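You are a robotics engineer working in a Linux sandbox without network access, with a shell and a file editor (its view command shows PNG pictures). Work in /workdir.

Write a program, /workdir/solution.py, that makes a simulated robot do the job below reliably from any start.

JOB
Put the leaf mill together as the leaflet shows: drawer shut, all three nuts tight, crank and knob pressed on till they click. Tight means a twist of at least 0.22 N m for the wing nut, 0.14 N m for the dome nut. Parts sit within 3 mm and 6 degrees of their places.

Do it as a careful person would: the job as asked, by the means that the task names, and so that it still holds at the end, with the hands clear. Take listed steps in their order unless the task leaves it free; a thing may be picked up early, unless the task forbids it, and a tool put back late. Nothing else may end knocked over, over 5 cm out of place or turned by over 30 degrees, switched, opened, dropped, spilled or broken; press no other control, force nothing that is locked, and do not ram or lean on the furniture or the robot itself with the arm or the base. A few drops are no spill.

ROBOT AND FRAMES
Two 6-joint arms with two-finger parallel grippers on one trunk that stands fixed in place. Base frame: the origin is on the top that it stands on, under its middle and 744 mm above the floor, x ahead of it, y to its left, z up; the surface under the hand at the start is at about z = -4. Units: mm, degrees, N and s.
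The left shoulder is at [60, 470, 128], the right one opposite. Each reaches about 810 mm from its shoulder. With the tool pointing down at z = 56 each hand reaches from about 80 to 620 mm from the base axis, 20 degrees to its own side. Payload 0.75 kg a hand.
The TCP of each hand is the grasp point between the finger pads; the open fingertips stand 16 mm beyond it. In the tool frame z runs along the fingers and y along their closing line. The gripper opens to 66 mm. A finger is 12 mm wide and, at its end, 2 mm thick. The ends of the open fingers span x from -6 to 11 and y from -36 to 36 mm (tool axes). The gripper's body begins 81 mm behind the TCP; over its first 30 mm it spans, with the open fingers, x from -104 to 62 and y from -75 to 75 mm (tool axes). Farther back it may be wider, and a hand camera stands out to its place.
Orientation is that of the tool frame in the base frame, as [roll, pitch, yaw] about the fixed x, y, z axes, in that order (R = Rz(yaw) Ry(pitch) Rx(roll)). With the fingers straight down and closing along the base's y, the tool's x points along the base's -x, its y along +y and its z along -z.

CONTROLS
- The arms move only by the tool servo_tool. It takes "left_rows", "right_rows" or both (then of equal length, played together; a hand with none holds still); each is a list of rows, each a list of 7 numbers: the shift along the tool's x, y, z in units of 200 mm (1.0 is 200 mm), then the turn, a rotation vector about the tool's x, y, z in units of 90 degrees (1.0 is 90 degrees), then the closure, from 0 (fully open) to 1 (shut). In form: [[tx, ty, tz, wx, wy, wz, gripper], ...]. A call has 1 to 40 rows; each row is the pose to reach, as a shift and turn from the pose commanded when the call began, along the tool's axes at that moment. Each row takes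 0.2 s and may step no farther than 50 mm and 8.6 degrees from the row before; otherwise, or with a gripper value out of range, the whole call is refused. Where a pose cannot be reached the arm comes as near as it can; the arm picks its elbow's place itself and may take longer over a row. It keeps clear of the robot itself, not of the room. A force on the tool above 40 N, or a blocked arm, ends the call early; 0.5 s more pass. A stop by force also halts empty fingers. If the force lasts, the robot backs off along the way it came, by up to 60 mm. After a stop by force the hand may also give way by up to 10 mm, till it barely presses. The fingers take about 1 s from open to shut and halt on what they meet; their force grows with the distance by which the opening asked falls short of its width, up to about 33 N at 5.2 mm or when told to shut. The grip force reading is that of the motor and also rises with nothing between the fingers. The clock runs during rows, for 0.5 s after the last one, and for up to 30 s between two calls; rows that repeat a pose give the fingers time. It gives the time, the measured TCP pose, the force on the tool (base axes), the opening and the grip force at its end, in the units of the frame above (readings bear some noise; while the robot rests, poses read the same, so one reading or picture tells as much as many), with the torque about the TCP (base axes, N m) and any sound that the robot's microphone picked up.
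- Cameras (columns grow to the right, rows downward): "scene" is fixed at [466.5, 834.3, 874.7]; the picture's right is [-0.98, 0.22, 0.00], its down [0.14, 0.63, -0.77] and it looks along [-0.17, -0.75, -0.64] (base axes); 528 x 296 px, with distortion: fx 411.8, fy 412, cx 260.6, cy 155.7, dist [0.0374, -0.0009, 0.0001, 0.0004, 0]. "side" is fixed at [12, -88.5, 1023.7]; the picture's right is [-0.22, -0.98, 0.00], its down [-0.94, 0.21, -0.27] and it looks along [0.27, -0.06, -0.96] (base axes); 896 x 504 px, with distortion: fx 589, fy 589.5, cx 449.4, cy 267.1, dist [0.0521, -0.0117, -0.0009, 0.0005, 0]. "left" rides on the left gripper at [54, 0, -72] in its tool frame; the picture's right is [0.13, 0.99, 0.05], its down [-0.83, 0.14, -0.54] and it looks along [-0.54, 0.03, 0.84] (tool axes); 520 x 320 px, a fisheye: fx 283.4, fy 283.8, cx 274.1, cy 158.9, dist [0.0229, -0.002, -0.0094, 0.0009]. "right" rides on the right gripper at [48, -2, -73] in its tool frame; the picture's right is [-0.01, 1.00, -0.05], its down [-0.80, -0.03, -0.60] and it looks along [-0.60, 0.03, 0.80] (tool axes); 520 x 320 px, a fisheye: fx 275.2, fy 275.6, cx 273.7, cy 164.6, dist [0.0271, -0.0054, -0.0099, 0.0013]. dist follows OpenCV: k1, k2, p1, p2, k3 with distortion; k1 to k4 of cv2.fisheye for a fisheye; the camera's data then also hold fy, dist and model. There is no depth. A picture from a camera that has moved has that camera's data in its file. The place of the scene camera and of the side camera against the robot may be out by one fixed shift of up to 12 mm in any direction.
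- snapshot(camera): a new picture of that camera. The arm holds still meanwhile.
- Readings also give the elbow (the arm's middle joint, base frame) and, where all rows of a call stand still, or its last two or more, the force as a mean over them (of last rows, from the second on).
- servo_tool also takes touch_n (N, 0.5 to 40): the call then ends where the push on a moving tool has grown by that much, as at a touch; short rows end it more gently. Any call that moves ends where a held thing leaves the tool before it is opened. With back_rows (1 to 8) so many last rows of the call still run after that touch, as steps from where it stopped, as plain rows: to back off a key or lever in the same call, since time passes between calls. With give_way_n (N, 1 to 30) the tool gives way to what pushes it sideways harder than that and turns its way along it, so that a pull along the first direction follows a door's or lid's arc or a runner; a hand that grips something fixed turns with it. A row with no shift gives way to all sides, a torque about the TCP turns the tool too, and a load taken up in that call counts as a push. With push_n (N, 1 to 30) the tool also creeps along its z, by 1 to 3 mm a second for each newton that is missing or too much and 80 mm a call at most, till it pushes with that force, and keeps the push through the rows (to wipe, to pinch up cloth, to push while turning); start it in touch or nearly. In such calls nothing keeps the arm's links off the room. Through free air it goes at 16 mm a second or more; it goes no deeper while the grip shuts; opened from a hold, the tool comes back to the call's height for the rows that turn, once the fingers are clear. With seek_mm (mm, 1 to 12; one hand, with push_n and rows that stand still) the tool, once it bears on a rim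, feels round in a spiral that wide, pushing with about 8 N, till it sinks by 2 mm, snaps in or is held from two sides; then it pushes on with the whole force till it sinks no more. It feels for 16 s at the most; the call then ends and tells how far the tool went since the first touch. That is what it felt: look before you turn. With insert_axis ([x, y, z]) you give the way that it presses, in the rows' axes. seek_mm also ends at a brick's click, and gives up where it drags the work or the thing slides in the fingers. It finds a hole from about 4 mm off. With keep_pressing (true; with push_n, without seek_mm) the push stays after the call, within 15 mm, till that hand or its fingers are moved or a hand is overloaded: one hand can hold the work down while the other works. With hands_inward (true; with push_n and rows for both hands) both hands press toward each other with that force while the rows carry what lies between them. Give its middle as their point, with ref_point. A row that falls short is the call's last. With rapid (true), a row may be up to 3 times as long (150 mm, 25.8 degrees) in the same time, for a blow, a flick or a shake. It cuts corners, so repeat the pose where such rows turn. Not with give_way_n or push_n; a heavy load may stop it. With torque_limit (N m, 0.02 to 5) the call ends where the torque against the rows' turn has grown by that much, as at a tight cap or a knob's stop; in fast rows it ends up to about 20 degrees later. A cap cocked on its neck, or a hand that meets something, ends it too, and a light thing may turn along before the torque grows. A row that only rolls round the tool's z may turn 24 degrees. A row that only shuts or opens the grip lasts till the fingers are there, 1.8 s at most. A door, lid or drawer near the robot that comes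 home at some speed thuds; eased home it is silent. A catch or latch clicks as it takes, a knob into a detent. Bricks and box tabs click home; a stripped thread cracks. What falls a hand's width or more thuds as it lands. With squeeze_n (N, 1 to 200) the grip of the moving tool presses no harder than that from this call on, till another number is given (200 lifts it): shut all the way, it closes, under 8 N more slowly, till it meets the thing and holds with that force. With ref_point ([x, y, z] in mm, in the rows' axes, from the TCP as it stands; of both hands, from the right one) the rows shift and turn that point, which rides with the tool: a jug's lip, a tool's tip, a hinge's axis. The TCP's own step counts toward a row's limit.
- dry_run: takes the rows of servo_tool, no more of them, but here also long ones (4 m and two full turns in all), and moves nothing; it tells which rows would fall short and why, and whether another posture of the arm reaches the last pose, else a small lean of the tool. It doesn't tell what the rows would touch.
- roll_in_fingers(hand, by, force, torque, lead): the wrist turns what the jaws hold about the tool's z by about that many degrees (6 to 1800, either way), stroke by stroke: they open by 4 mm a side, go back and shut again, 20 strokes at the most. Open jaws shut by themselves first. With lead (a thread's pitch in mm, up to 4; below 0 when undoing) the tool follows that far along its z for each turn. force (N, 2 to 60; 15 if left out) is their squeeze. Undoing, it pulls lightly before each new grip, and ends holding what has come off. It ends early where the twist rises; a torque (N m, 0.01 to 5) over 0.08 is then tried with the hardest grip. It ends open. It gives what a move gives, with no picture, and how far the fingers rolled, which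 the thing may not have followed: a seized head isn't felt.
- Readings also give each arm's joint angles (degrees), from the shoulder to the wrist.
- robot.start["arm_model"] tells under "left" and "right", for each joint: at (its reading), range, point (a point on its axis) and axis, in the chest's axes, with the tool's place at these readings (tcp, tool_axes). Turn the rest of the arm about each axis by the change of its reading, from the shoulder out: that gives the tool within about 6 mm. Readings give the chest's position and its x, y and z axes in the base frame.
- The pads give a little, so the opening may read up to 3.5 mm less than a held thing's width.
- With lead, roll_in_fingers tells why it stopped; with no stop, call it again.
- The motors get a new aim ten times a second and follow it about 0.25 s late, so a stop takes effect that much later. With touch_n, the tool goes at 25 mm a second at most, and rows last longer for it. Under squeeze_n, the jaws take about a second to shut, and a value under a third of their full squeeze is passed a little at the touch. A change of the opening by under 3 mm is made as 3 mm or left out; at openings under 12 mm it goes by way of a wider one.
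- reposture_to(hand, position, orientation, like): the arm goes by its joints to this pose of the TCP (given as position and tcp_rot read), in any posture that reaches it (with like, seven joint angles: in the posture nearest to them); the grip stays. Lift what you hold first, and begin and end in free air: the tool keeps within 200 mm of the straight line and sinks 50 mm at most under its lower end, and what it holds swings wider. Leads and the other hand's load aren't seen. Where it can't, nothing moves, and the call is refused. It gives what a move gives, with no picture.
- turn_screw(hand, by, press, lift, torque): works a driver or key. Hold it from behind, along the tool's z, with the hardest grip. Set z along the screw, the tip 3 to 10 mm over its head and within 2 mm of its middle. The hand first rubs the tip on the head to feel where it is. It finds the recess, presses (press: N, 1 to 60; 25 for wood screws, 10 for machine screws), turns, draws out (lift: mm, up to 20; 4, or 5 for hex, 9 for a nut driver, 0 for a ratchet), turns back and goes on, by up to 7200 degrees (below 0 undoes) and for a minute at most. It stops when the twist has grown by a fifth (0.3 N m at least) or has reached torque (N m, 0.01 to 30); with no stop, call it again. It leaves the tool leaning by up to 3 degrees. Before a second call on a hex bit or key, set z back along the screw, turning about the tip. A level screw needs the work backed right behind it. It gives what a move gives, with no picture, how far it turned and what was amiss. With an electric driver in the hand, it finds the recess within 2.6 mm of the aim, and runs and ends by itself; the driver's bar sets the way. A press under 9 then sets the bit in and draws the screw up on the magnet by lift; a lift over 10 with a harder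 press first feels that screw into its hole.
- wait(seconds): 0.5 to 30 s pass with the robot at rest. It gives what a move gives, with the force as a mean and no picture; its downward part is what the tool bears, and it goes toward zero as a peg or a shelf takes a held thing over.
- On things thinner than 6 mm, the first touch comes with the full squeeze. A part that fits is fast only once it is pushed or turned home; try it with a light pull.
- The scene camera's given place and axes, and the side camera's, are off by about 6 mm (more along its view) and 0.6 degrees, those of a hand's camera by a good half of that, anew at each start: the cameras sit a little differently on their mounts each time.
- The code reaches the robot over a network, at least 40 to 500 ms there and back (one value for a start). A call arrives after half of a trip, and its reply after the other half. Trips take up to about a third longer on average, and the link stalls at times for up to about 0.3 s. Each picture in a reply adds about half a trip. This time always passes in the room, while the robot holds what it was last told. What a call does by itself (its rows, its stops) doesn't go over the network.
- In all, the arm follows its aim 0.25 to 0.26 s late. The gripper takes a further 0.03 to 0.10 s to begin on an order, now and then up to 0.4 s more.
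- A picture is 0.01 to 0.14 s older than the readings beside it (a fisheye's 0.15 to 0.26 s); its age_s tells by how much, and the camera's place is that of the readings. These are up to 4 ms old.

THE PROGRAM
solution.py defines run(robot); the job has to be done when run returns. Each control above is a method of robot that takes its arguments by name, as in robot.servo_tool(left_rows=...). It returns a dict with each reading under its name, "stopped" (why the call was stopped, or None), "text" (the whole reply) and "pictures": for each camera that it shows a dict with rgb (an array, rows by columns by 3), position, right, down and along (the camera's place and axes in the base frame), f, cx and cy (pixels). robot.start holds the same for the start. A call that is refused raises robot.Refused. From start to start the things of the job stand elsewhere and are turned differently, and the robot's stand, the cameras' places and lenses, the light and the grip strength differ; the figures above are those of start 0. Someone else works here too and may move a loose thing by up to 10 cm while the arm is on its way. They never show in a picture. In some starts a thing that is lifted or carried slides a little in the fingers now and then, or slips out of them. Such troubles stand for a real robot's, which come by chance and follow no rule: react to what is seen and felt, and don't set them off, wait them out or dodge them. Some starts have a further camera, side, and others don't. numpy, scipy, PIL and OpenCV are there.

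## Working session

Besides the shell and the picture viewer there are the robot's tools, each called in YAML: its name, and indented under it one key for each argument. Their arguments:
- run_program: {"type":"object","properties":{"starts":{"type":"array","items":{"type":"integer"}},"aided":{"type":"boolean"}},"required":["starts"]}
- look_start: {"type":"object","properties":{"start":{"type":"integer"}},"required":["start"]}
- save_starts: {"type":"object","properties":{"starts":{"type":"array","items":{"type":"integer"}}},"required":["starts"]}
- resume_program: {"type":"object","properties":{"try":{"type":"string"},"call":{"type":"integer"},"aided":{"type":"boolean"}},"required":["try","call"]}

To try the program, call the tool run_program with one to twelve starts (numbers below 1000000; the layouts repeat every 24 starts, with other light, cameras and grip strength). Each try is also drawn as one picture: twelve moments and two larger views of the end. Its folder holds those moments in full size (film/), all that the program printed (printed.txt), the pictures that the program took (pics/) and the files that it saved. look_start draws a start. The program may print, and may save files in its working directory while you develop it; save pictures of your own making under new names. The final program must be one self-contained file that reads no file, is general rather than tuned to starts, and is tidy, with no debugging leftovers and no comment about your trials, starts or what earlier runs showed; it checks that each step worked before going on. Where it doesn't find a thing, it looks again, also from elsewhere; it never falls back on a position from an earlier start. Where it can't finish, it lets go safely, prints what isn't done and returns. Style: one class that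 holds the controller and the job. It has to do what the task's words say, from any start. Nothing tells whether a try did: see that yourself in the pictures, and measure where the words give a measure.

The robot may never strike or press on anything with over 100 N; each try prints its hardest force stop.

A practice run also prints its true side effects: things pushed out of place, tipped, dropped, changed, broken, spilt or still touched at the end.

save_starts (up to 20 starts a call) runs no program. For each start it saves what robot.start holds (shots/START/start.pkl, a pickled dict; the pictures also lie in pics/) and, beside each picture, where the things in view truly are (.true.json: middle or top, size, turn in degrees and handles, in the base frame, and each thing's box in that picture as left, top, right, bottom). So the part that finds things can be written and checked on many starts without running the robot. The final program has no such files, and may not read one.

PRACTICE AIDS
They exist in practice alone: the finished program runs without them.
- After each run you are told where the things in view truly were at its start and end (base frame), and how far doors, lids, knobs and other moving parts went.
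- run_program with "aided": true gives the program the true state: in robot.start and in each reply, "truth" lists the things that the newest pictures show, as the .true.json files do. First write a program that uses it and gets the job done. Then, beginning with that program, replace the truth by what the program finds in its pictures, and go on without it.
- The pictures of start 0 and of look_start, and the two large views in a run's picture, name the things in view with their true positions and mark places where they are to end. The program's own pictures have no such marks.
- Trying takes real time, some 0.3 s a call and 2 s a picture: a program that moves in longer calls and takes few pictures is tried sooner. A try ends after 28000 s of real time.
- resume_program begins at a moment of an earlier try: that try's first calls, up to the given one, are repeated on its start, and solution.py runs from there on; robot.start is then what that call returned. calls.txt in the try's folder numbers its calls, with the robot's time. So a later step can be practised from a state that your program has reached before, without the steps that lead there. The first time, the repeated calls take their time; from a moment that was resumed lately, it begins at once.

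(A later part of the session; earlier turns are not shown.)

```bash
cd /workdir && cat src/z3_job.py | tail -n +331
```

```text
                step.snug = True
                return False
        step.snug = arm.torque[2] > 0.12
        return False

    def spanner_lean(self, step):
        """The lean at which the hand turns over a wing nut within reach and clear of the spindle."""
        clearance, points, options = self.room(step.thing), hand_points(self.right.opening), []
        for lean in flat_grid(14, 3.5):
            high, low = (self.pivot(self.seat(step.y, z)[:3, 3], lean) for z in (143, 116))
            reach = leeway(joints_for(self.right, [high @ fingertips(angle) for angle in (-110, 0, 110)])).min()
            tools = np.array([low @ fingertips(angle) for angle in range(-130, 141, 10)])
            options.append((min(reach, 8) / 2 + clearance(tools, points[points[:, 2] < -50], 9).min() - length(lean) / 3, lean))
        print("lean", *max(options, key=lambda option: option[0])) #D
        return max(options, key=lambda option: option[0])[1]

    def fit_wing_nut(self, step):
        """Sets a wing nut on its stud and turns it by its wings, with the open fingers as a spanner."""
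        arm, nut = self.right, step.thing
        if not nut.on_mill:
            self.find_spindle()
            self.bring(step)
            self.release(arm, 2, 20)
        self.open_to(arm, 15.8 * self.scale + 4.7)
        lean, height = self.spanner_lean(step), min(self.in_mill(nut.pose)[2], step.z + step.tight)
        for count in range(30):
            pivot = self.pivot(self.seat(step.y, height + 9)[:3, 3], lean)
            above, wings = shifted(pivot, EZ * 18), heading(nut.pose[:3, 1] @ pivot[:3, :3])
            if count == 0:
                self.travel(arm, above @ fingertips(wrapped(wings - 50, 180) + 50))
            self.sweep(above, wrapped(wings - 50, 180) + 50)
            view = self.look(arm)
            nut.pose, quality = locate(nut, upright(self.seat(step.y, height)[:3, 3], heading(nut.pose[:3, 0])), [view],
                                       [0.8, 0.8, 0, 0, 0, 25])
            off = wrapped(heading(nut.pose[:3, 1] @ pivot[:3, :3]) - wings, 180)
            print("   wings off", off.round(), round(quality, 2)) #D
            if count % 5 == 0: self.show(view, nut, "wings") #D
            if abs(off) > 20:
                self.sweep(above, wrapped(wings + off - 50, 180) + 50)
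            self.settle(arm, pivot @ fingertips(self.bearing(pivot)), 1.5)
            tight = self.stroke(step, pivot, WING_NUT_TWIST)
            height = max(step.z, height - 0.62)
            nut.pose = upright(self.seat(step.y, height)[:3, 3], heading(-arm.tool[:3, 0]) + 135)
            self.sweep(pivot, self.bearing(pivot) + 20, push=0 * EZ)
            self.glide(arm, above @ fingertips(self.bearing(pivot)))
            if tight:
                self.measure(nut, [0.8, 0.8, 3, 0, 0, 20])
                if self.in_mill(nut.pose)[2] < step.z + 2 + 0.4 * step.tries:
                    return
                break
        raise Trouble("a wing nut isn't tight")

    def find_crank(self):
        """Sees where the crank points and how the spindle stands."""
        crank = self.named("crank")
        before = crank.pose
        if self.measure(crank, [2, 2, 0.3, 1, 1, 10]) < 0.25:
            crank.pose = before
            self.measure(crank, [1, 1, 0, 0, 0, 100])
        self.carry_along(before)

    def carry_along(self, before):
        """What is fast to the crank has moved with it."""
        for thing in map(self.named, ("dome nut", "knob")):
            if thing.on_mill:
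                thing.pose = self.named("crank").pose @ inverse(before) @ thing.pose

    def turn_crank(self, yaw, within):
        """Takes the crank by its hub, or by the dome nut, turns it and sets the spindle upright."""
        arm, crank = self.right, self.named("crank")
        tip, width = (CRANK_TOP + 4, 25.8) if self.named("dome nut").on_mill else (CRANK_FOOT + 2.5, 20.8)
        for count in range(7):
            self.find_crank()
            angle = wrapped(yaw - heading(crank.pose[:3, 0]))
            if max(abs(angle), length(self.in_mill(crank.pose)[:2])) < within + 0.15 * count:
                return
            start = self.pivot(apply(crank.pose, EZ * (tip - CRANK_FOOT) * self.scale))
            first, last = min(((first, first + by) for first in wrapped(heading(crank.pose[:3, 1] @ start[:3, :3]) + np.array([0, 180]))
                               for by in (angle, angle - 360 * np.sign(angle))), key=lambda pair: np.abs(pair).max())
            arm.closure = 1 - (width * self.scale + 12) / 66
            self.travel(arm, shifted(start, EZ * 30) @ fingertips(first))
            self.settle(arm, start @ fingertips(first), 0.7)
            slack = (arm.tool @ inverse(fingertips(first)) - start)[:3, 3] @ arm.tool[:3, 0]
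            last = np.clip(last + self.bearing(start) - first, -160, 160)
            self.open_to(arm, 0)
            end = pose(self.seat(0, tip)[:3, 3], start[:3, :3])
            self.sweep(end, last, push=0 * EZ)
            self.settle(arm, end @ fingertips(last) @ pose(EX * slack), 0.5)
            self.release(arm, 5, 30)
            before, crank.pose = crank.pose, upright(self.seat(0, CRANK_FOOT)[:3, 3], heading(crank.pose[:3, 0]) + last - first)
            self.carry_along(before)
        raise Trouble("the crank doesn't stand as it should")

    def fork(self, lean):
        """The left hand's pose in the crank's frame, with the crank's end between its fingers."""
        return pose(np.array([0, 10 - CRANK_THROW, 4]) * self.scale) @ fingertips(90, lean)

    def hold_crank(self):
        """Turns the crank towards the left hand, which then keeps it from turning along with the dome nut."""
        arm, crank, clearance, options = self.left, self.named("crank"), self.room(self.named("crank")), []
        for yaw in range(170, 261, 10):
            for lean in range(50, 81, 5):
                tools = shifted(upright(crank.pose[:3, 3], yaw) @ self.fork(lean), np.outer((-5, 25, 50), EZ))
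                joints = joints_for(arm, tools)
                merit = min(leeway(joints).min(), 12) + clearance(tools, hand_points(50), 20).min() / 2
                options.append((merit + min(lean, 72) / 3 - np.abs(joints[:, 3]).max() / 40, yaw, lean))
        _, yaw, lean = max(options)
        print("fork", max(options)) #D
        self.turn_crank(yaw, 2.5)
        self.find_spindle()
        self.make_way_for(arm)
        arm.closure = 0.25
        self.travel(arm, shifted(crank.pose @ self.fork(lean), EZ * 45))
        view = self.look(arm)
        seen, quality = locate(crank, crank.pose, [view], [2.5, 2.5, 2, 0, 0, 1])
        print("left sees", quality, (seen - crank.pose)[:3, 3], arm.joints) #D
        self.settle(arm, seen @ self.fork(lean), 1.5)
        self.open_to(arm, 19.2 * self.scale + 3)
        self.show(view, crank, "fork", False); self.show(self.look(arm), crank, "fork", False) #D

    def fit_dome_nut(self, step):
        arm, nut = self.right, step.thing
        if not nut.on_mill:
            self.prepare(step)
        self.make_way_for(arm)
        self.hold_crank()
        self.left.busy = True
        if not nut.on_mill:
            self.bring(step)
        spindle, height = self.named("spindle").pose, min(self.in_mill(nut.pose)[2], step.z + step.tight + 0.7)
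        for _ in range(25):
            pivot = self.pivot(apply(spindle, EZ * (height + 3.5 - SPINDLE_FOOT) * self.scale))
            if not arm.load:
                arm.closure = 1 - (25.8 * self.scale + 11) / 66
                if length((arm.tool - pivot)[:2, 3]) > 12:
                    self.travel(arm, shifted(pivot, EZ * 25) @ fingertips(130))
                self.sweep(shifted(pivot, EZ * 4), 130)
                self.settle(arm, pivot @ fingertips(130), 0.9)
                self.open_to(arm, 0)
                if abs(arm.opening - 25.3 * self.scale) > 2.5:
                    raise Lost(nut)
            start, arm.load = self.bearing(pivot), None
            tight = self.stroke(step, shifted(pivot, -EZ), DOME_NUT_TWIST)
            height = max(step.z, height - (start - self.bearing(pivot)) / 290)
            nut.pose = self.seat(0, height)
            self.open_to(arm, 25.8 * self.scale + 11)
            self.show(self.look(arm), nut, "dome", False); self.tell("dome nut", "crank", "bearing bar") #D
            if tight:
                break
        self.glide(arm, shifted(arm.tool, EZ * 30))
        self.let_crank_go()
        if not (self.is_seated(step) and tight):
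            raise Trouble("the dome nut isn't tight")

    def let_crank_go(self):
        self.make_way_for(self.left)
        self.left.busy = False
        self.release(self.left, 12, 45)
        self.park(self.left)

    # ------------------------------------------------------------ the whole job

    def straighten(self):
        """Sets the bearing bar and the crank as the leaflet shows them, and the spindle upright."""
        step = next(step for step in self.steps if step.name == "bearing bar")
        bar = step.thing
        for _ in range(3):
            self.turn_crank(heading(self.mill.pose[:3, 0]), 0.8)
            self.measure(bar, [2, 2, 0.3, 0, 0, 8])
            twist = wrapped(heading((inverse(self.mill.pose) @ bar.pose)[:3, 0]), 180)
            if abs(twist) < 3.5:
                return
            grasp, bar.pose, _ = self.prepare(step)
            self.grip(self.right, bar, grasp)
            for share in shares(abs(twist) / 10, ease=False):
                self.feed(bar.pose @ upright((0, 0, 0), -twist * share))
            self.release(self.right, 4, 20)
        raise Trouble("the bearing bar isn't straight")

    def let_go(self):
        """After trouble: a part that is on the mill stays there, any other is set down."""
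        for arm in self.arms:
            if arm.load:
                self.check_load(arm)
            thing = arm.load
            if thing is None or thing.on_mill:
                if not arm.busy and (thing or arm.closure == 1):
                    self.release(arm, 5, 20)
            elif thing.name == "spindle":
                block = pose(self.in_peg_block()[:3, 3], (arm.tool @ arm.grip)[:3, :3])
                self.travel(arm, shifted(block, EZ * 40) @ inverse(arm.grip))
                self.lead([shifted(block, EZ * height) for height in (32, 23, 15, 0)], -EZ)
                self.release(arm, 5, 70)
            else:
                self.set_down(arm, self.place_for_load(arm))
        if self.left.busy:
            self.let_crank_go()

    def place_for_load(self, arm):
        clearance, points = self.room(arm.load), hand_points(arm.opening + 11)
        for place in self.free_places(arm, arm.load):
            frames = place @ upright((0, 0, 0), np.arange(0, 360, arm.load.kind.period or 30))
            tools = frames @ inverse(arm.grip)
            merit = np.minimum(leeway(joints_for(arm, tools)), clearance(tools, points)) - self.cramping(arm, tools)
            if merit.max() > 4:
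                return frames[merit.argmax()]
        raise Trouble(f"there is no place for the {arm.load.name}")

    def attempt(self, action, step=None):
        """Does an action, and tries again after trouble."""
        lost = None
        for count in range(9):
            try:
                if count:
                    self.let_go()
                if lost:
                    self.find_again(lost)
                    lost = None
                return action(step) if step else action()
            except (Trouble, self.robot.Refused) as trouble:
                print("TROUBLE", trouble, [(f.name, f.lineno) for f in __import__("traceback").extract_tb(trouble.__traceback__)][1:]) #D
                lost, last = getattr(trouble, "thing", lost), trouble
                if step and step.thing.on_mill:
                    step.tries = min(step.tries + 1, 3)
        raise Trouble(last)

    def assign_parts(self):
        """Of two like parts, the one that lies farther left goes to the left."""
        free = sorted(self.things, key=lambda thing: -thing.pose[1, 3])
        for step in self.steps:
            step.thing = free.pop([thing.name for thing in free].index(step.name))

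    def do(self, step):
        actions = {"drawer": self.fit_drawer, "wing nut": self.fit_wing_nut, "dome nut": self.fit_dome_nut}
        if step.name == "knob":
            self.attempt(self.straighten)
        self.attempt(actions.get(step.name, self.mount), step)

    def build(self):
        left = [step.name for step in self.steps] + ["straightening"]
        try:
            self.attempt(self.find_things)
            self.assign_parts()
            for step in self.steps:
                self.do(step)
                left.pop(0)
            self.attempt(self.straighten)
            print("The mill is put together.")
        except Trouble as trouble:
            print(f"Stopped, as {trouble}. Not done: {', '.join(left)}.")
        for action in (self.let_go, lambda: self.park(self.right), lambda: self.park(self.left)):
            with suppress(Trouble, self.robot.Refused):
                action()


def run(robot):
    MillBuilder(robot).build()
```

```bash
cd /workdir && cat src/z2_see.py src/e_parts.py
```

```text
    # ------------------------------------------------------------ seeing

    def look(self, arm):
        """Takes a picture with a hand's camera."""
        picture = self.robot.snapshot(camera=arm.name)["pictures"][arm.name]
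        if len(arm.mounts) < 10:
            axes = np.transpose([picture["right"], picture["down"], picture["along"]])
            arm.mounts.append(inverse(arm.read) @ pose(picture["position"], axes))
            mean = np.mean(arm.mounts, axis=0)
            arm.mount = pose(mean[:3, 3], Rotation.from_matrix(mean[:3, :3]).as_matrix())
            arm.focal = np.array([picture["f"], picture["fy"]])
        view = SimpleNamespace(arm=arm, joints=arm.joints, rgb=np.asarray(picture["rgb"], np.uint8),
                               dist=picture["dist"], middle=np.array([picture["cx"], picture["cy"]]))
        view.opening = arm.opening #D
        place_view(view)
        view.edges, view.clear = edge_field(view.rgb), clear_of_fingers(view, arm.opening)
        return view

    def look_at(self, arm, spot, count=2, distance=125.0, yaw=None):
        """Pictures of a spot from about that far and from different sides, the first one towards yaw."""
        yaws, leans, ranges = np.mgrid[0:360:20, -20:21:10, 0:121:30].reshape(3, -1)
        tools = np.array([pose(spot, hand_axes(*angles)) @ pose((distance + more) * np.array([0.62, 0, -0.78]) - [50, 0, -72])
                          for *angles, more in zip(yaws, leans, ranges)])
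        joints, points = joints_for(arm, tools), hand_points(max(arm.opening, 66 - 66 * arm.closure))
        merit = -ranges / 30 - np.abs(leans) / 25 - np.abs(joints[:, 5]) / 200
        merit[(leeway(joints) < 4) | (tools[:, 2, 3] < self.table + 35) | (self.cramping(arm, tools) > 0)] = -np.inf
        clearance, wanted, views = self.room(), heading(-arm.tool[:3, 0]) if yaw is None else yaw, []
        while len(views) < count and np.isfinite(merit.max()):
            best = np.argmax(merit - np.abs(wrapped(yaws - wanted)) / (200 if yaw is None else 30))
            if clearance(shifted(tools[best], np.outer((0, 40), EZ)), points).min() > 14:
                self.travel(arm, tools[best])
                views.append(self.look(arm))
                merit -= np.maximum(0, 1 - np.abs(wrapped(yaws - yaws[best])) / 80) * 6
            merit[best] = -np.inf
        return views

    def survey(self):
        """Pictures of the whole table, taken with both hands."""
        views = []
        for arm in (self.left, self.right):
            if self.things:
                self.make_way_for(arm)
            arm.closure = 0.0
            for x, y, z, yaw, lean, roll in LOOKOUTS[arm.name]:
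                tool = pose((x, y, z), hand_axes(yaw, lean) @ turn(EX * roll))
                if self.things:
                    self.travel(arm, shifted(tool, EZ * max(0, 275 - z)))
                else:
                    self.swing(arm, tool)
                views.append(self.look(arm))
        return views

    def calibrate(self, views, rounds):
        self.table, disagreement = calibrate(self.arms, views, self.table, rounds)
        print("cal", self.table, disagreement) #D
        for arm in self.arms:
            arm.tool = tool_poses(arm.name, arm.joints[None], arm.errors)[0]
        if disagreement > 1:
            raise Trouble("the pictures of the table don't agree")

    def new_thing(self, name):
        return SimpleNamespace(name=name, kind=KINDS[name], form=self.forms[name], scale=self.scale, pose=None,
                               on_mill=False, tried=[])

    def named(self, name):
        return next(thing for thing in self.things if thing.name == name)

    def nearer_arm(self, spot):
        return self.left if length((spot - shoulder("right"))[:2]) > 560 and spot[1] > 0 else self.right

    def neighbours(self, thing, frame):
        """The things that may hide some of this one."""
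        return [other for other in self.things if other is not thing and length(
            other.pose[:2, 3] - frame[:2, 3]) < other.form.radius + thing.form.radius + other.form.top]

    def likeness(self, thing, frame, views):
        """How well edges and colour in the views bear out a thing at that pose: over 0.4 if it is there."""
        return agreement(thing, frame, views, others=self.neighbours(thing, frame))[0] - colour_penalty(
            thing, tint_of(thing, frame, views))

    def is_free(self, thing, frame):
        """Whether a thing could be there without reaching into another or into the leaflet."""
        points = apply(frame, thing.form.core * thing.scale)
        x, y, _ = apply(inverse(self.mill.pose), points.mean(0))
        return not (x > 205 and -230 < y < 200) and not any(
            is_solid(other.form, apply(inverse(other.pose), points) / other.scale).mean() > 0.15
            for other in self.neighbours(thing, frame))

    def likely_poses(self, thing, chart, views, rests):
        """The likeliest poses of a thing on the chart, the best one first."""
        spots, results = [], []
        for rest in rests:
            period = thing.kind.period if abs(rest[2, 2]) > 0.99 else 360
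            yaws = np.arange(0, period or 1, min(12, 260 / thing.form.radius))
            spots += [(score, frame, period) for score, frame in chart.spots(thing, rest, yaws, 60) if self.is_free(thing, frame)]
        for _, frame, period in sorted(spots, key=lambda spot: -spot[0])[:4 + len(rests)]:
            near = nearest_views(thing, frame, views, 4)
            if period and thing.form.radius < 25 > thing.form.top:
                turns = upright(apply(frame, thing.form.middle), np.arange(0, period, 12)) @ shifted(frame, -apply(frame, thing.form.middle))
                frame = max(turns, key=lambda turned: agreement(thing, turned, near)[0])
            frame, quality = fit(thing, frame, near, [3, 3, 0, 0, 0, 8 * bool(period)], reaches=(2, 1.2), about=pose(frame[:3, 3]))
            results.append((self.likeness(thing, frame, near) + (quality - 0.5) / 2, frame))
        results.sort(key=lambda result: -result[0])
        print("likely", thing.name, *[f"{l:.2f}{f[:2, 3].round()}" for l, f in results[:2]]) #D
        return [frame for _, frame in results]

    def chart_things(self, views):
        """Finds the mill's base, which tells the size of all parts, and then the parts."""
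        chart = Chart(views, self.table, *TABLE)
        self.mill, guesses = self.new_thing("base"), []
        for self.mill.scale in np.arange(0.9, 1.15, 0.02):
            guesses.append((*chart.spots(self.mill, pose(EZ * self.table), np.arange(-16, 17, 2), 1)[0], self.mill.scale))
        _, frame, self.mill.scale = max(guesses, key=lambda guess: guess[0])
        self.mill.pose, _ = fit(self.mill, frame, nearest_views(self.mill, frame, views, 8), [5, 5, 0, 0, 0, 5], grow=3)
        self.scale, self.things = self.mill.scale, [self.mill]
        for name in list(KINDS)[1:]:
            for _ in range(KINDS[name].count):
                thing = self.new_thing(name)
                if name == "spindle":
                    thing.pose = self.in_peg_block()
                else:
                    rest = pose(EZ * (self.table + PLATE_REST * self.scale * (name == "clamp plate")))
                    thing.pose = self.likely_poses(thing, chart, views, [rest])[0]
                self.things.append(thing)

    def in_peg_block(self):
        return shifted(self.named("peg block").pose, EZ * 4.5 * self.scale)

    def find_things(self):
        """Finds everything from high up. Then closer views refine the calibration and the base's place."""
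        views = self.survey()
        self.calibrate(views, CALIBRATION_ROUNDS)
        self.chart_things(views)
        close = self.look_at(self.right, self.seat(0, DECK)[:3, 3], 5, 170)
        spots = [thing.pose[:3, 3] for thing in self.things if thing.form.radius < 30]
        for arm in self.arms:
            self.make_way_for(arm)
            own = [spot for spot in spots if self.nearer_arm(spot) is arm] + [np.array([x, 40, self.table]) for x in (170, 330)]
            for number, spot in enumerate(sorted(own, key=lambda spot: abs(spot[1]))):
                views += self.look_at(arm, spot, 1, 150, heading(spot - shoulder(arm.name)) + 70 * (number % 3 - 1))
        self.make_way_for(self.right)
        table = self.table
        self.calibrate(views + close, CALIBRATION_ROUNDS[-1:])
        for thing in self.things:
            thing.pose = shifted(thing.pose, EZ * (self.table - table))
        self.mill.pose, quality = fit(self.mill, self.mill.pose, close, [3, 3, 0.05, 0, 0, 3], grow=2, reaches=(2, 1.5, 1.2))
        print("base", quality, self.mill.pose[:3, 3], heading(self.mill.pose[:3, 0]), self.mill.scale, self.scale) #D
        if quality < 0.2:
            raise Trouble("the mill's base isn't found")
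        self.scale = self.mill.scale
        for thing in self.things:
            thing.scale = self.scale
        self.plate_rest = apply(self.named("clamp plate").pose, table_grid((-55, -80), (56, 81), 10, 0).reshape(-1, 3))

    def refit(self, thing, views):
        """Fits a resting thing anew near where it was last seen. Tells whether it is there."""
        if thing.name == "spindle" and thing.pose[2, 2] > 0.9:
            there = self.refit(self.named("peg block"), views)
            thing.pose = pose(self.in_peg_block()[:3, 3], thing.pose[:3, :3])
            return there
        others, turns = self.neighbours(thing, thing.pose), thing.kind.period > 0 or abs(thing.pose[2, 2]) < 0.99
        frame, _ = locate(thing, thing.pose, views, [3, 3, 0, 0, 0, 4 * turns], others, pose(thing.pose[:3, 3]))
        likeness = self.likeness(thing, frame, views)
        print("refit", thing.name, round(likeness, 2), frame[:3, 3] - thing.pose[:3, 3]) #D
        if likeness > 0.27:
            thing.pose = frame
        for view in views: self.show(view, thing, "pre") #D
        return likeness > 0.27

    def find_again(self, thing):
        """Looks for a thing where it was last seen, then round there, and then all over the table."""
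        thing.on_mill, spot = False, np.append(thing.pose[:2, 3], self.table)
        rests = [shifted(rest, EZ * self.table) for rest in resting_poses(thing)]
        if thing.name == "clamp plate":
            rests.append(pose(EZ * (self.table + PLATE_REST * self.scale)))
        for wide in (False, True):
            arm = self.nearer_arm(spot)
            self.make_way_for(arm)
            arm.closure = 0.0
            views = self.survey() if wide else self.look_at(arm, spot, 4, 270)
            chart = Chart(views, self.table, *(TABLE if wide else np.clip([spot[:2] - 190, spot[:2] + 190], *TABLE)))
            for frame in self.likely_poses(thing, chart, views, rests)[:2 + wide]:
                thing.pose, arm = frame, self.nearer_arm(frame[:3, 3])
                self.make_way_for(arm)
                if self.refit(thing, self.look_at(arm, middle_of(thing), 2, 125 + thing.form.radius)):
                    return
        raise Trouble(f"the {thing.name} isn't found")

    def check_grip(self, arm):
        """Sees how the load sits in the fingers."""
        thing, view = arm.load, self.look(arm)
        play = {"hopper": [1.5, 0.5, 0.5, 2, 2.5, 6], "drawer": [1.5, 0.4, 0.3, 0.3, 1, 1]}.get(
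            thing.name, [1.5, 0.4, 0.15, 0.3, 0.5, 1.0 * bool(thing.kind.period)])
        frame, quality = locate(thing, arm.tool @ arm.grip, [view], play, about=arm.tool @ pose(PAD - 4 * EZ))
        d = inverse(arm.tool) @ frame #D
        print("grip", thing.name, round(quality, 2), d[:3, 3] - arm.grip[:3, 3], turn_of(d[:3, :3] @ arm.grip[:3, :3].T)) #D
        arm.grip, thing.pose = inverse(arm.tool) @ frame, frame
        self.show(view, thing, "held") #D

    def find_spindle(self):
        """Sees how the spindle leans in its foot bearing."""
        spindle, views = self.named("spindle"), self.look_at(self.right, self.seat(0, 195)[:3, 3], 2, 135)
        old = spindle.pose #D
        spindle.pose, quality = locate(spindle, self.seat(0, SPINDLE_FOOT), views, [0.2, 0.2, 0.05, 2.5, 2.5, 0],
                                       self.neighbours(spindle, spindle.pose))
        print("spindle", round(quality, 2), "tip", spindle.pose[:2, 2] * 145, "moved", (spindle.pose - old)[:2, 2] * 145) #D
        for view in views: self.show(view, spindle, "spin") #D
        self.tell("spindle") #D
        return quality

    def measure(self, thing, spread, yaw=None):
        """Sees from two sides how a part sits on the mill. Returns the share of its edges matched."""
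        top = apply(thing.pose, thing.form.middle * [1, 1, 1.7] * thing.scale)
        views = self.look_at(self.right, top, 2, 120 + thing.form.radius / 2, yaw)
        thing.pose, quality = locate(thing, thing.pose, views, spread, self.neighbours(thing, thing.pose))
        print("measure", thing.name, round(quality, 2), apply(inverse(self.mill.pose), thing.pose[:3, 3]) / self.scale, turn_of((inverse(self.mill.pose) @ thing.pose)[:3, :3])[2].round(1), "tilt", arccos(thing.pose[2, 2]).round(1)) #D
        for view in views: self.show(view, thing, "seat") #D
        self.tell(thing.name) #D
        return quality


# ---------------------------------------------------------------- the parts, at their middle size

FRONT, SILL, SOCKET_TOP, DECK, STUD_TOP, STUD_SPAN, PLATE_REST = -47.0, 12.6, 66.9, 72.4, 123.8, 73.5, 12.5
SPINDLE_FOOT, SPINDLE_LENGTH, CRANK_FOOT, CRANK_TOP, CRANK_THROW = 62.4, 145.0, 184.1, 195.0, 78.3


def tube(outer, inner, low, high):
    return lathe((inner, low), (outer, low), (outer, high), (inner, high))


def stud(low, high, thread, y=0.0):
    return lathe((0, low), (3.6, low), (3.6, high - thread, 0), (3.9, high - thread + 1), (3.9, high - 1, 0),
                 (3, high), (0, high), at=pose(EY * y))


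def build_forms():
    """The shape of each thing. Its origin lies in the middle of its foot, its z points up,
    and in the finished mill all are turned alike."""
    wings = []
    for yaw in (0, 180):
        end = upright((0, 0, 0), yaw) @ pose((0, 13.6, 15.2), turn(EX * 47))
        wings += [block(1.8, (-10, 0), 4.9, at=end),
                  lathe((0, -1.8), (5, -1.8), (5, 1.8), (0, 1.8), at=end @ pose(axes=turn(EY * 90)))]
    return {
        "base": shape(block((FRONT, 49.7), 93, (55.3, DECK)), block((FRONT, 49.7), (40.4, 93), (SILL, 55.3)),
                      block((FRONT, 49.7), (-93, -40.4), (SILL, 55.3)), block((40, 49.7), 40.4, (SILL, 55.3)),
                      block((-55.3, 58), 105, (0, SILL)), tube(32.2, 28.6, DECK, 76.4),
                      *[stud(DECK, STUD_TOP, 18, side * STUD_SPAN) for side in (-1, 1)],
                      holes=[lathe((12.2, 55.3), (19.2, 55.3), (19.2, DECK), (0, DECK), (0, 58.7), (9, 58.7),
                                   (9, SOCKET_TOP), (12.2, SOCKET_TOP))]),
        "drawer": shape(block((0, 80.5), 38.5, (0, 3)), block((0, 80.5), (35.7, 38.5), (3, 39.7)),
                        block((0, 80.5), (-38.5, -35.7), (3, 39.7)), block((77.7, 80.5), 35.7, (3, 39.7)),
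                        block((0, 2.8), 35.7, (3, 39.7)), block((-8.5, 0), 44.3, (0, 44)),
                        lathe((0, 8.5), (3.5, 8.5), (3.5, 13), (8.3, 16), (8.3, 25), (6.5, 26.5), (0, 26.5),
                              at=pose((0, 0, 22.8), turn(EY * -90)))),
        "clamp plate": shape(block(28.1, 89, (0, 8.1)), holes=[
            rod(17.9, 0, 8.1), rod(4.3, 0, 8.1, 0, STUD_SPAN), rod(4.3, 0, 8.1, 0, -STUD_SPAN)]),
        "hopper": shape(lathe((14.1, 0), (16.8, 0), (16.8, 7), (25.9, 7), (35.8, 30, 0), (45, 56), (42.2, 56),
                              (33.3, 30, 0), (14.1, 10))),
        "peg block": shape(block(24.3, 24.3, (0, 32.5)), holes=[rod(4.3, 4, 32.5)]),
        "bearing bar": shape(block(11.6, 51.6, (8, 15.3)), block(11.6, (47.1, 51.6), (0, 8)),
                             block(11.6, (-51.6, -47.1), (0, 8)), holes=[rod(6.9, 8, 15.3)]),
        "crank": shape(tube(10.4, 4.2, 0, 10.9), block(7, (5 - CRANK_THROW, -7), (0, 10.9)),
                       rod(9.6, 0, 10.9, 0, -CRANK_THROW), rod(2.9, 10.9, 31.3, 0, -CRANK_THROW)),
        "ring burr": shape(lathe((19.5, 0), (27, 0), (27, 27), (20.7, 27))),
        "cone burr": shape(lathe((4.4, 0), (17.8, 0), (9.3, 18.6, 0), (9.3, 25.4), (4.4, 25.4))),
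        "foot bearing": shape(lathe((0, 0), (8.4, 0), (8.4, 23.4), (4.3, 23.4), (4.3, 4), (0, 4))),
        "spacer": shape(tube(8.6, 4.2, 0, 26.8)),
        "wing nut": shape(tube(7.9, 3.9, 0, 11.4), *wings),
        "flanged bush": shape(lathe((3.9, 0), (6.3, 0), (6.3, 6.5), (11.4, 6.5), (11.4, 14.3), (3.9, 14.3))),
        "nylon collar": shape(tube(10.6, 3.9, 0, 11.6)),
        "dome nut": shape(lathe((0, 0), (12.9, 0), (12.9, 11, 0), (11.6, 15, 0), (7.3, 18.5, 0), (0, 20.3, 0))),
        "knob": shape(lathe((0, 0), (8.9, 0), (8.9, 9.8, 0), (12, 14, 0), (13.7, 23, 0), (12.1, 29.9),
                            (6, 32.4, 0), (0, 33, 0))),
        "spindle": shape(stud(0, SPINDLE_LENGTH, 13))}


def pinch(width, tip, x=0.0, y=0.0, yaws=(0,), leans=(0,), roll=0.0, gap=7.0, spare=False):
    """Ways to take a part: the pads close on that width at x, y and reach down to the height
    tip. They come down with a gap to each side. A spare way serves only to move it about."""
    return [SimpleNamespace(width=width, point=np.array([x, y, tip]), lean=lean, gap=gap, spare=spare,
                            axes=turn(EX * roll) @ hand_axes(yaw, lean)) for yaw in yaws for lean in leans]


def round_pinch(width, tip, yaws=(0,), gap=7.0):
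    """From above, or aslant where something is in the way."""
    return pinch(width, tip, yaws=yaws, gap=gap) + pinch(width, tip, yaws=yaws, leans=(-20, 20, 35), gap=5, spare=True)


def hand_on(grasp, scale):
    """The tool's pose in the frame of the part that it takes."""
    corner = abs(grasp.axes[2] * [5.5, 0, 4]).sum()
    return pose(grasp.point * scale + EZ * corner - grasp.axes @ (PAD - 4 * EZ), grasp.axes)


def fingertips(yaw, lean=0.0):
    """The tool's pose with the middle between the fingertips at the origin."""
    return pose(axes=hand_axes(yaw, lean)) @ pose(-PAD)


def kind(tint, period=0, grasps=(), count=1):
    """tint: the colour against the table's. period: the turn after which it looks the same, 0 if round."""
    return SimpleNamespace(tint=np.array(tint), period=period, grasps=list(grasps), count=count, shiny=tint is BRASS)


BRASS, GLARE, RED, WOOD = (-0.5, 0.15, 0.75), (0.3, -0.08, 0.1), (-0.37, 0.57, -0.16), (-0.38, 0.14, 0.2)
KINDS = {
    "base": kind(WOOD, 360),
    "drawer": kind(WOOD, 360, [grasp for y in (-17, 17) for grasp in pinch(11.3, 22, -2.85, y, (90, -90), (0, 20, -20))]),
    "clamp plate": kind(RED, 180, pinch(56.2, 1.5, yaws=(90,), leans=(24, 30), gap=4)
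                        + pinch(11, 0.5, 22.6, yaws=(90, -90), gap=5, spare=True)),
    "hopper": kind((-1.2, 0.55, 0.62), 0, pinch(5.8, 41, y=39.7, yaws=(0, 180), roll=-18)),
    "peg block": kind(WOOD, 90),
    "bearing bar": kind(RED, 180, round_pinch(23.2, 5, (90,))
                        + pinch(23.2, 9.5, y=-40, yaws=(90,), leans=(0, 20), gap=5, spare=True)),
    "crank": kind((-0.46, -0.11, -0.2), 360, round_pinch(20.8, 2.5, (90, -90))
                  + pinch(14, 2.5, y=-40, yaws=(90, -90), spare=True)),
    "ring burr": kind((-0.7, -0.06, -0.14), 0, pinch(54, 14, leans=(26, 31, 36), gap=5)
                      + pinch(7.5, 14, y=23.3, yaws=(0, 180), gap=5, spare=True)),
    "cone burr": kind((-0.35, -0.03, -0.04), 0, pinch(18.6, 17.5, leans=(26, 32)) + pinch(18.6, 18, spare=True)),
    "spacer": kind((-0.9, -0.06, -0.16), 0, round_pinch(17.2, 14), count=2),
    "knob": kind((-0.75, 0.12, -0.14), 0, round_pinch(27.4, 16, (90,))),
    "nylon collar": kind((0.35, -0.08, -0.2), 0, round_pinch(21.2, 3)),
    "dome nut": kind(BRASS, 0, round_pinch(25.8, 3)),
    "foot bearing": kind(BRASS, 0, round_pinch(16.8, 14, gap=5)),
    "flanged bush": kind(BRASS, 0, round_pinch(22.8, 7.5)),
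    "wing nut": kind(BRASS, 180, round_pinch(15.8, 3, (90,)), count=2),
    "spindle": kind((-0.3, 0.0, 0.0), 0, pinch(7, 85))}


def step(name, z, y=0.0, stops=(), tight=0.0, force=5.0, period=None):
    """A step of the leaflet: the part's foot goes to y, z in the mill. On the way down it first meets
    something at the first of the stops, and the others are heights where it may have caught.
    The last mm are tight and take the force. period: the turns that are as good at the goal."""
    return SimpleNamespace(name=name, y=y, z=z, stops=stops, tight=tight, force=force, thing=None, tries=0, snug=False,
                           period=KINDS[name].period if period is None else period)


def on_spindle(step):
    return step.y == 0 and step.stops[0] > 190


WING_NUT_TWIST, DOME_NUT_TWIST = 0.42, 0.28  # N m as read, with a margin for the wrist's friction
DOWN_STUD, DOWN_SPINDLE = (STUD_TOP, 120, 115, 110, 105, 100), (207.3, 203, 198, 193, 188)
STEPS = [
    step("drawer", SILL, stops=(SILL + 25,)),
    step("foot bearing", 58.7, stops=(SOCKET_TOP,), tight=4.2, force=26),
    step("spindle", SPINDLE_FOOT, stops=(82.1, 78, 73, 68), force=7),
    step("cone burr", 82.1, stops=(*DOWN_SPINDLE, 183, 178, 173)),
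    step("ring burr", DECK, stops=(207.3, 203, 82), tight=3, force=24),
    *[step("spacer", DECK, side * STUD_SPAN, (*DOWN_STUD, 95)) for side in (1, -1)],
    step("clamp plate", 99.5, stops=(207.3, 203, 127, *DOWN_STUD[1:-1])),
    *[step("wing nut", 107.7, side * STUD_SPAN, DOWN_STUD[:2], tight=8.2, period=0) for side in (1, -1)],
    step("hopper", 100.6, stops=(207.3, 203, 111, 103.6)),
    step("bearing bar", 148.9, stops=(199.3, 195, 190, 160, 153)),
    step("flanged bush", 157.8, stops=(*DOWN_SPINDLE, 167), tight=2.5, force=20),
    step("nylon collar", 172.1, stops=DOWN_SPINDLE, force=8),
    step("crank", CRANK_FOOT, stops=DOWN_SPINDLE[:-1], tight=4.5, force=28),
    step("dome nut", CRANK_TOP, stops=DOWN_SPINDLE[:1], tight=8.5),
    step("knob", CRANK_TOP, -CRANK_THROW, (215.5, 211.5, 206.5, 202), tight=4.5, force=30, period=180)]

# The leaflet leans behind the mill; these points, in the mill's frame, keep the hands off it.
LEAFLET = np.array([(200 + 0.55 * z, y, z) for y in np.arange(-255, 230, 6.0) for z in np.arange(0, 290, 6.0)])
```

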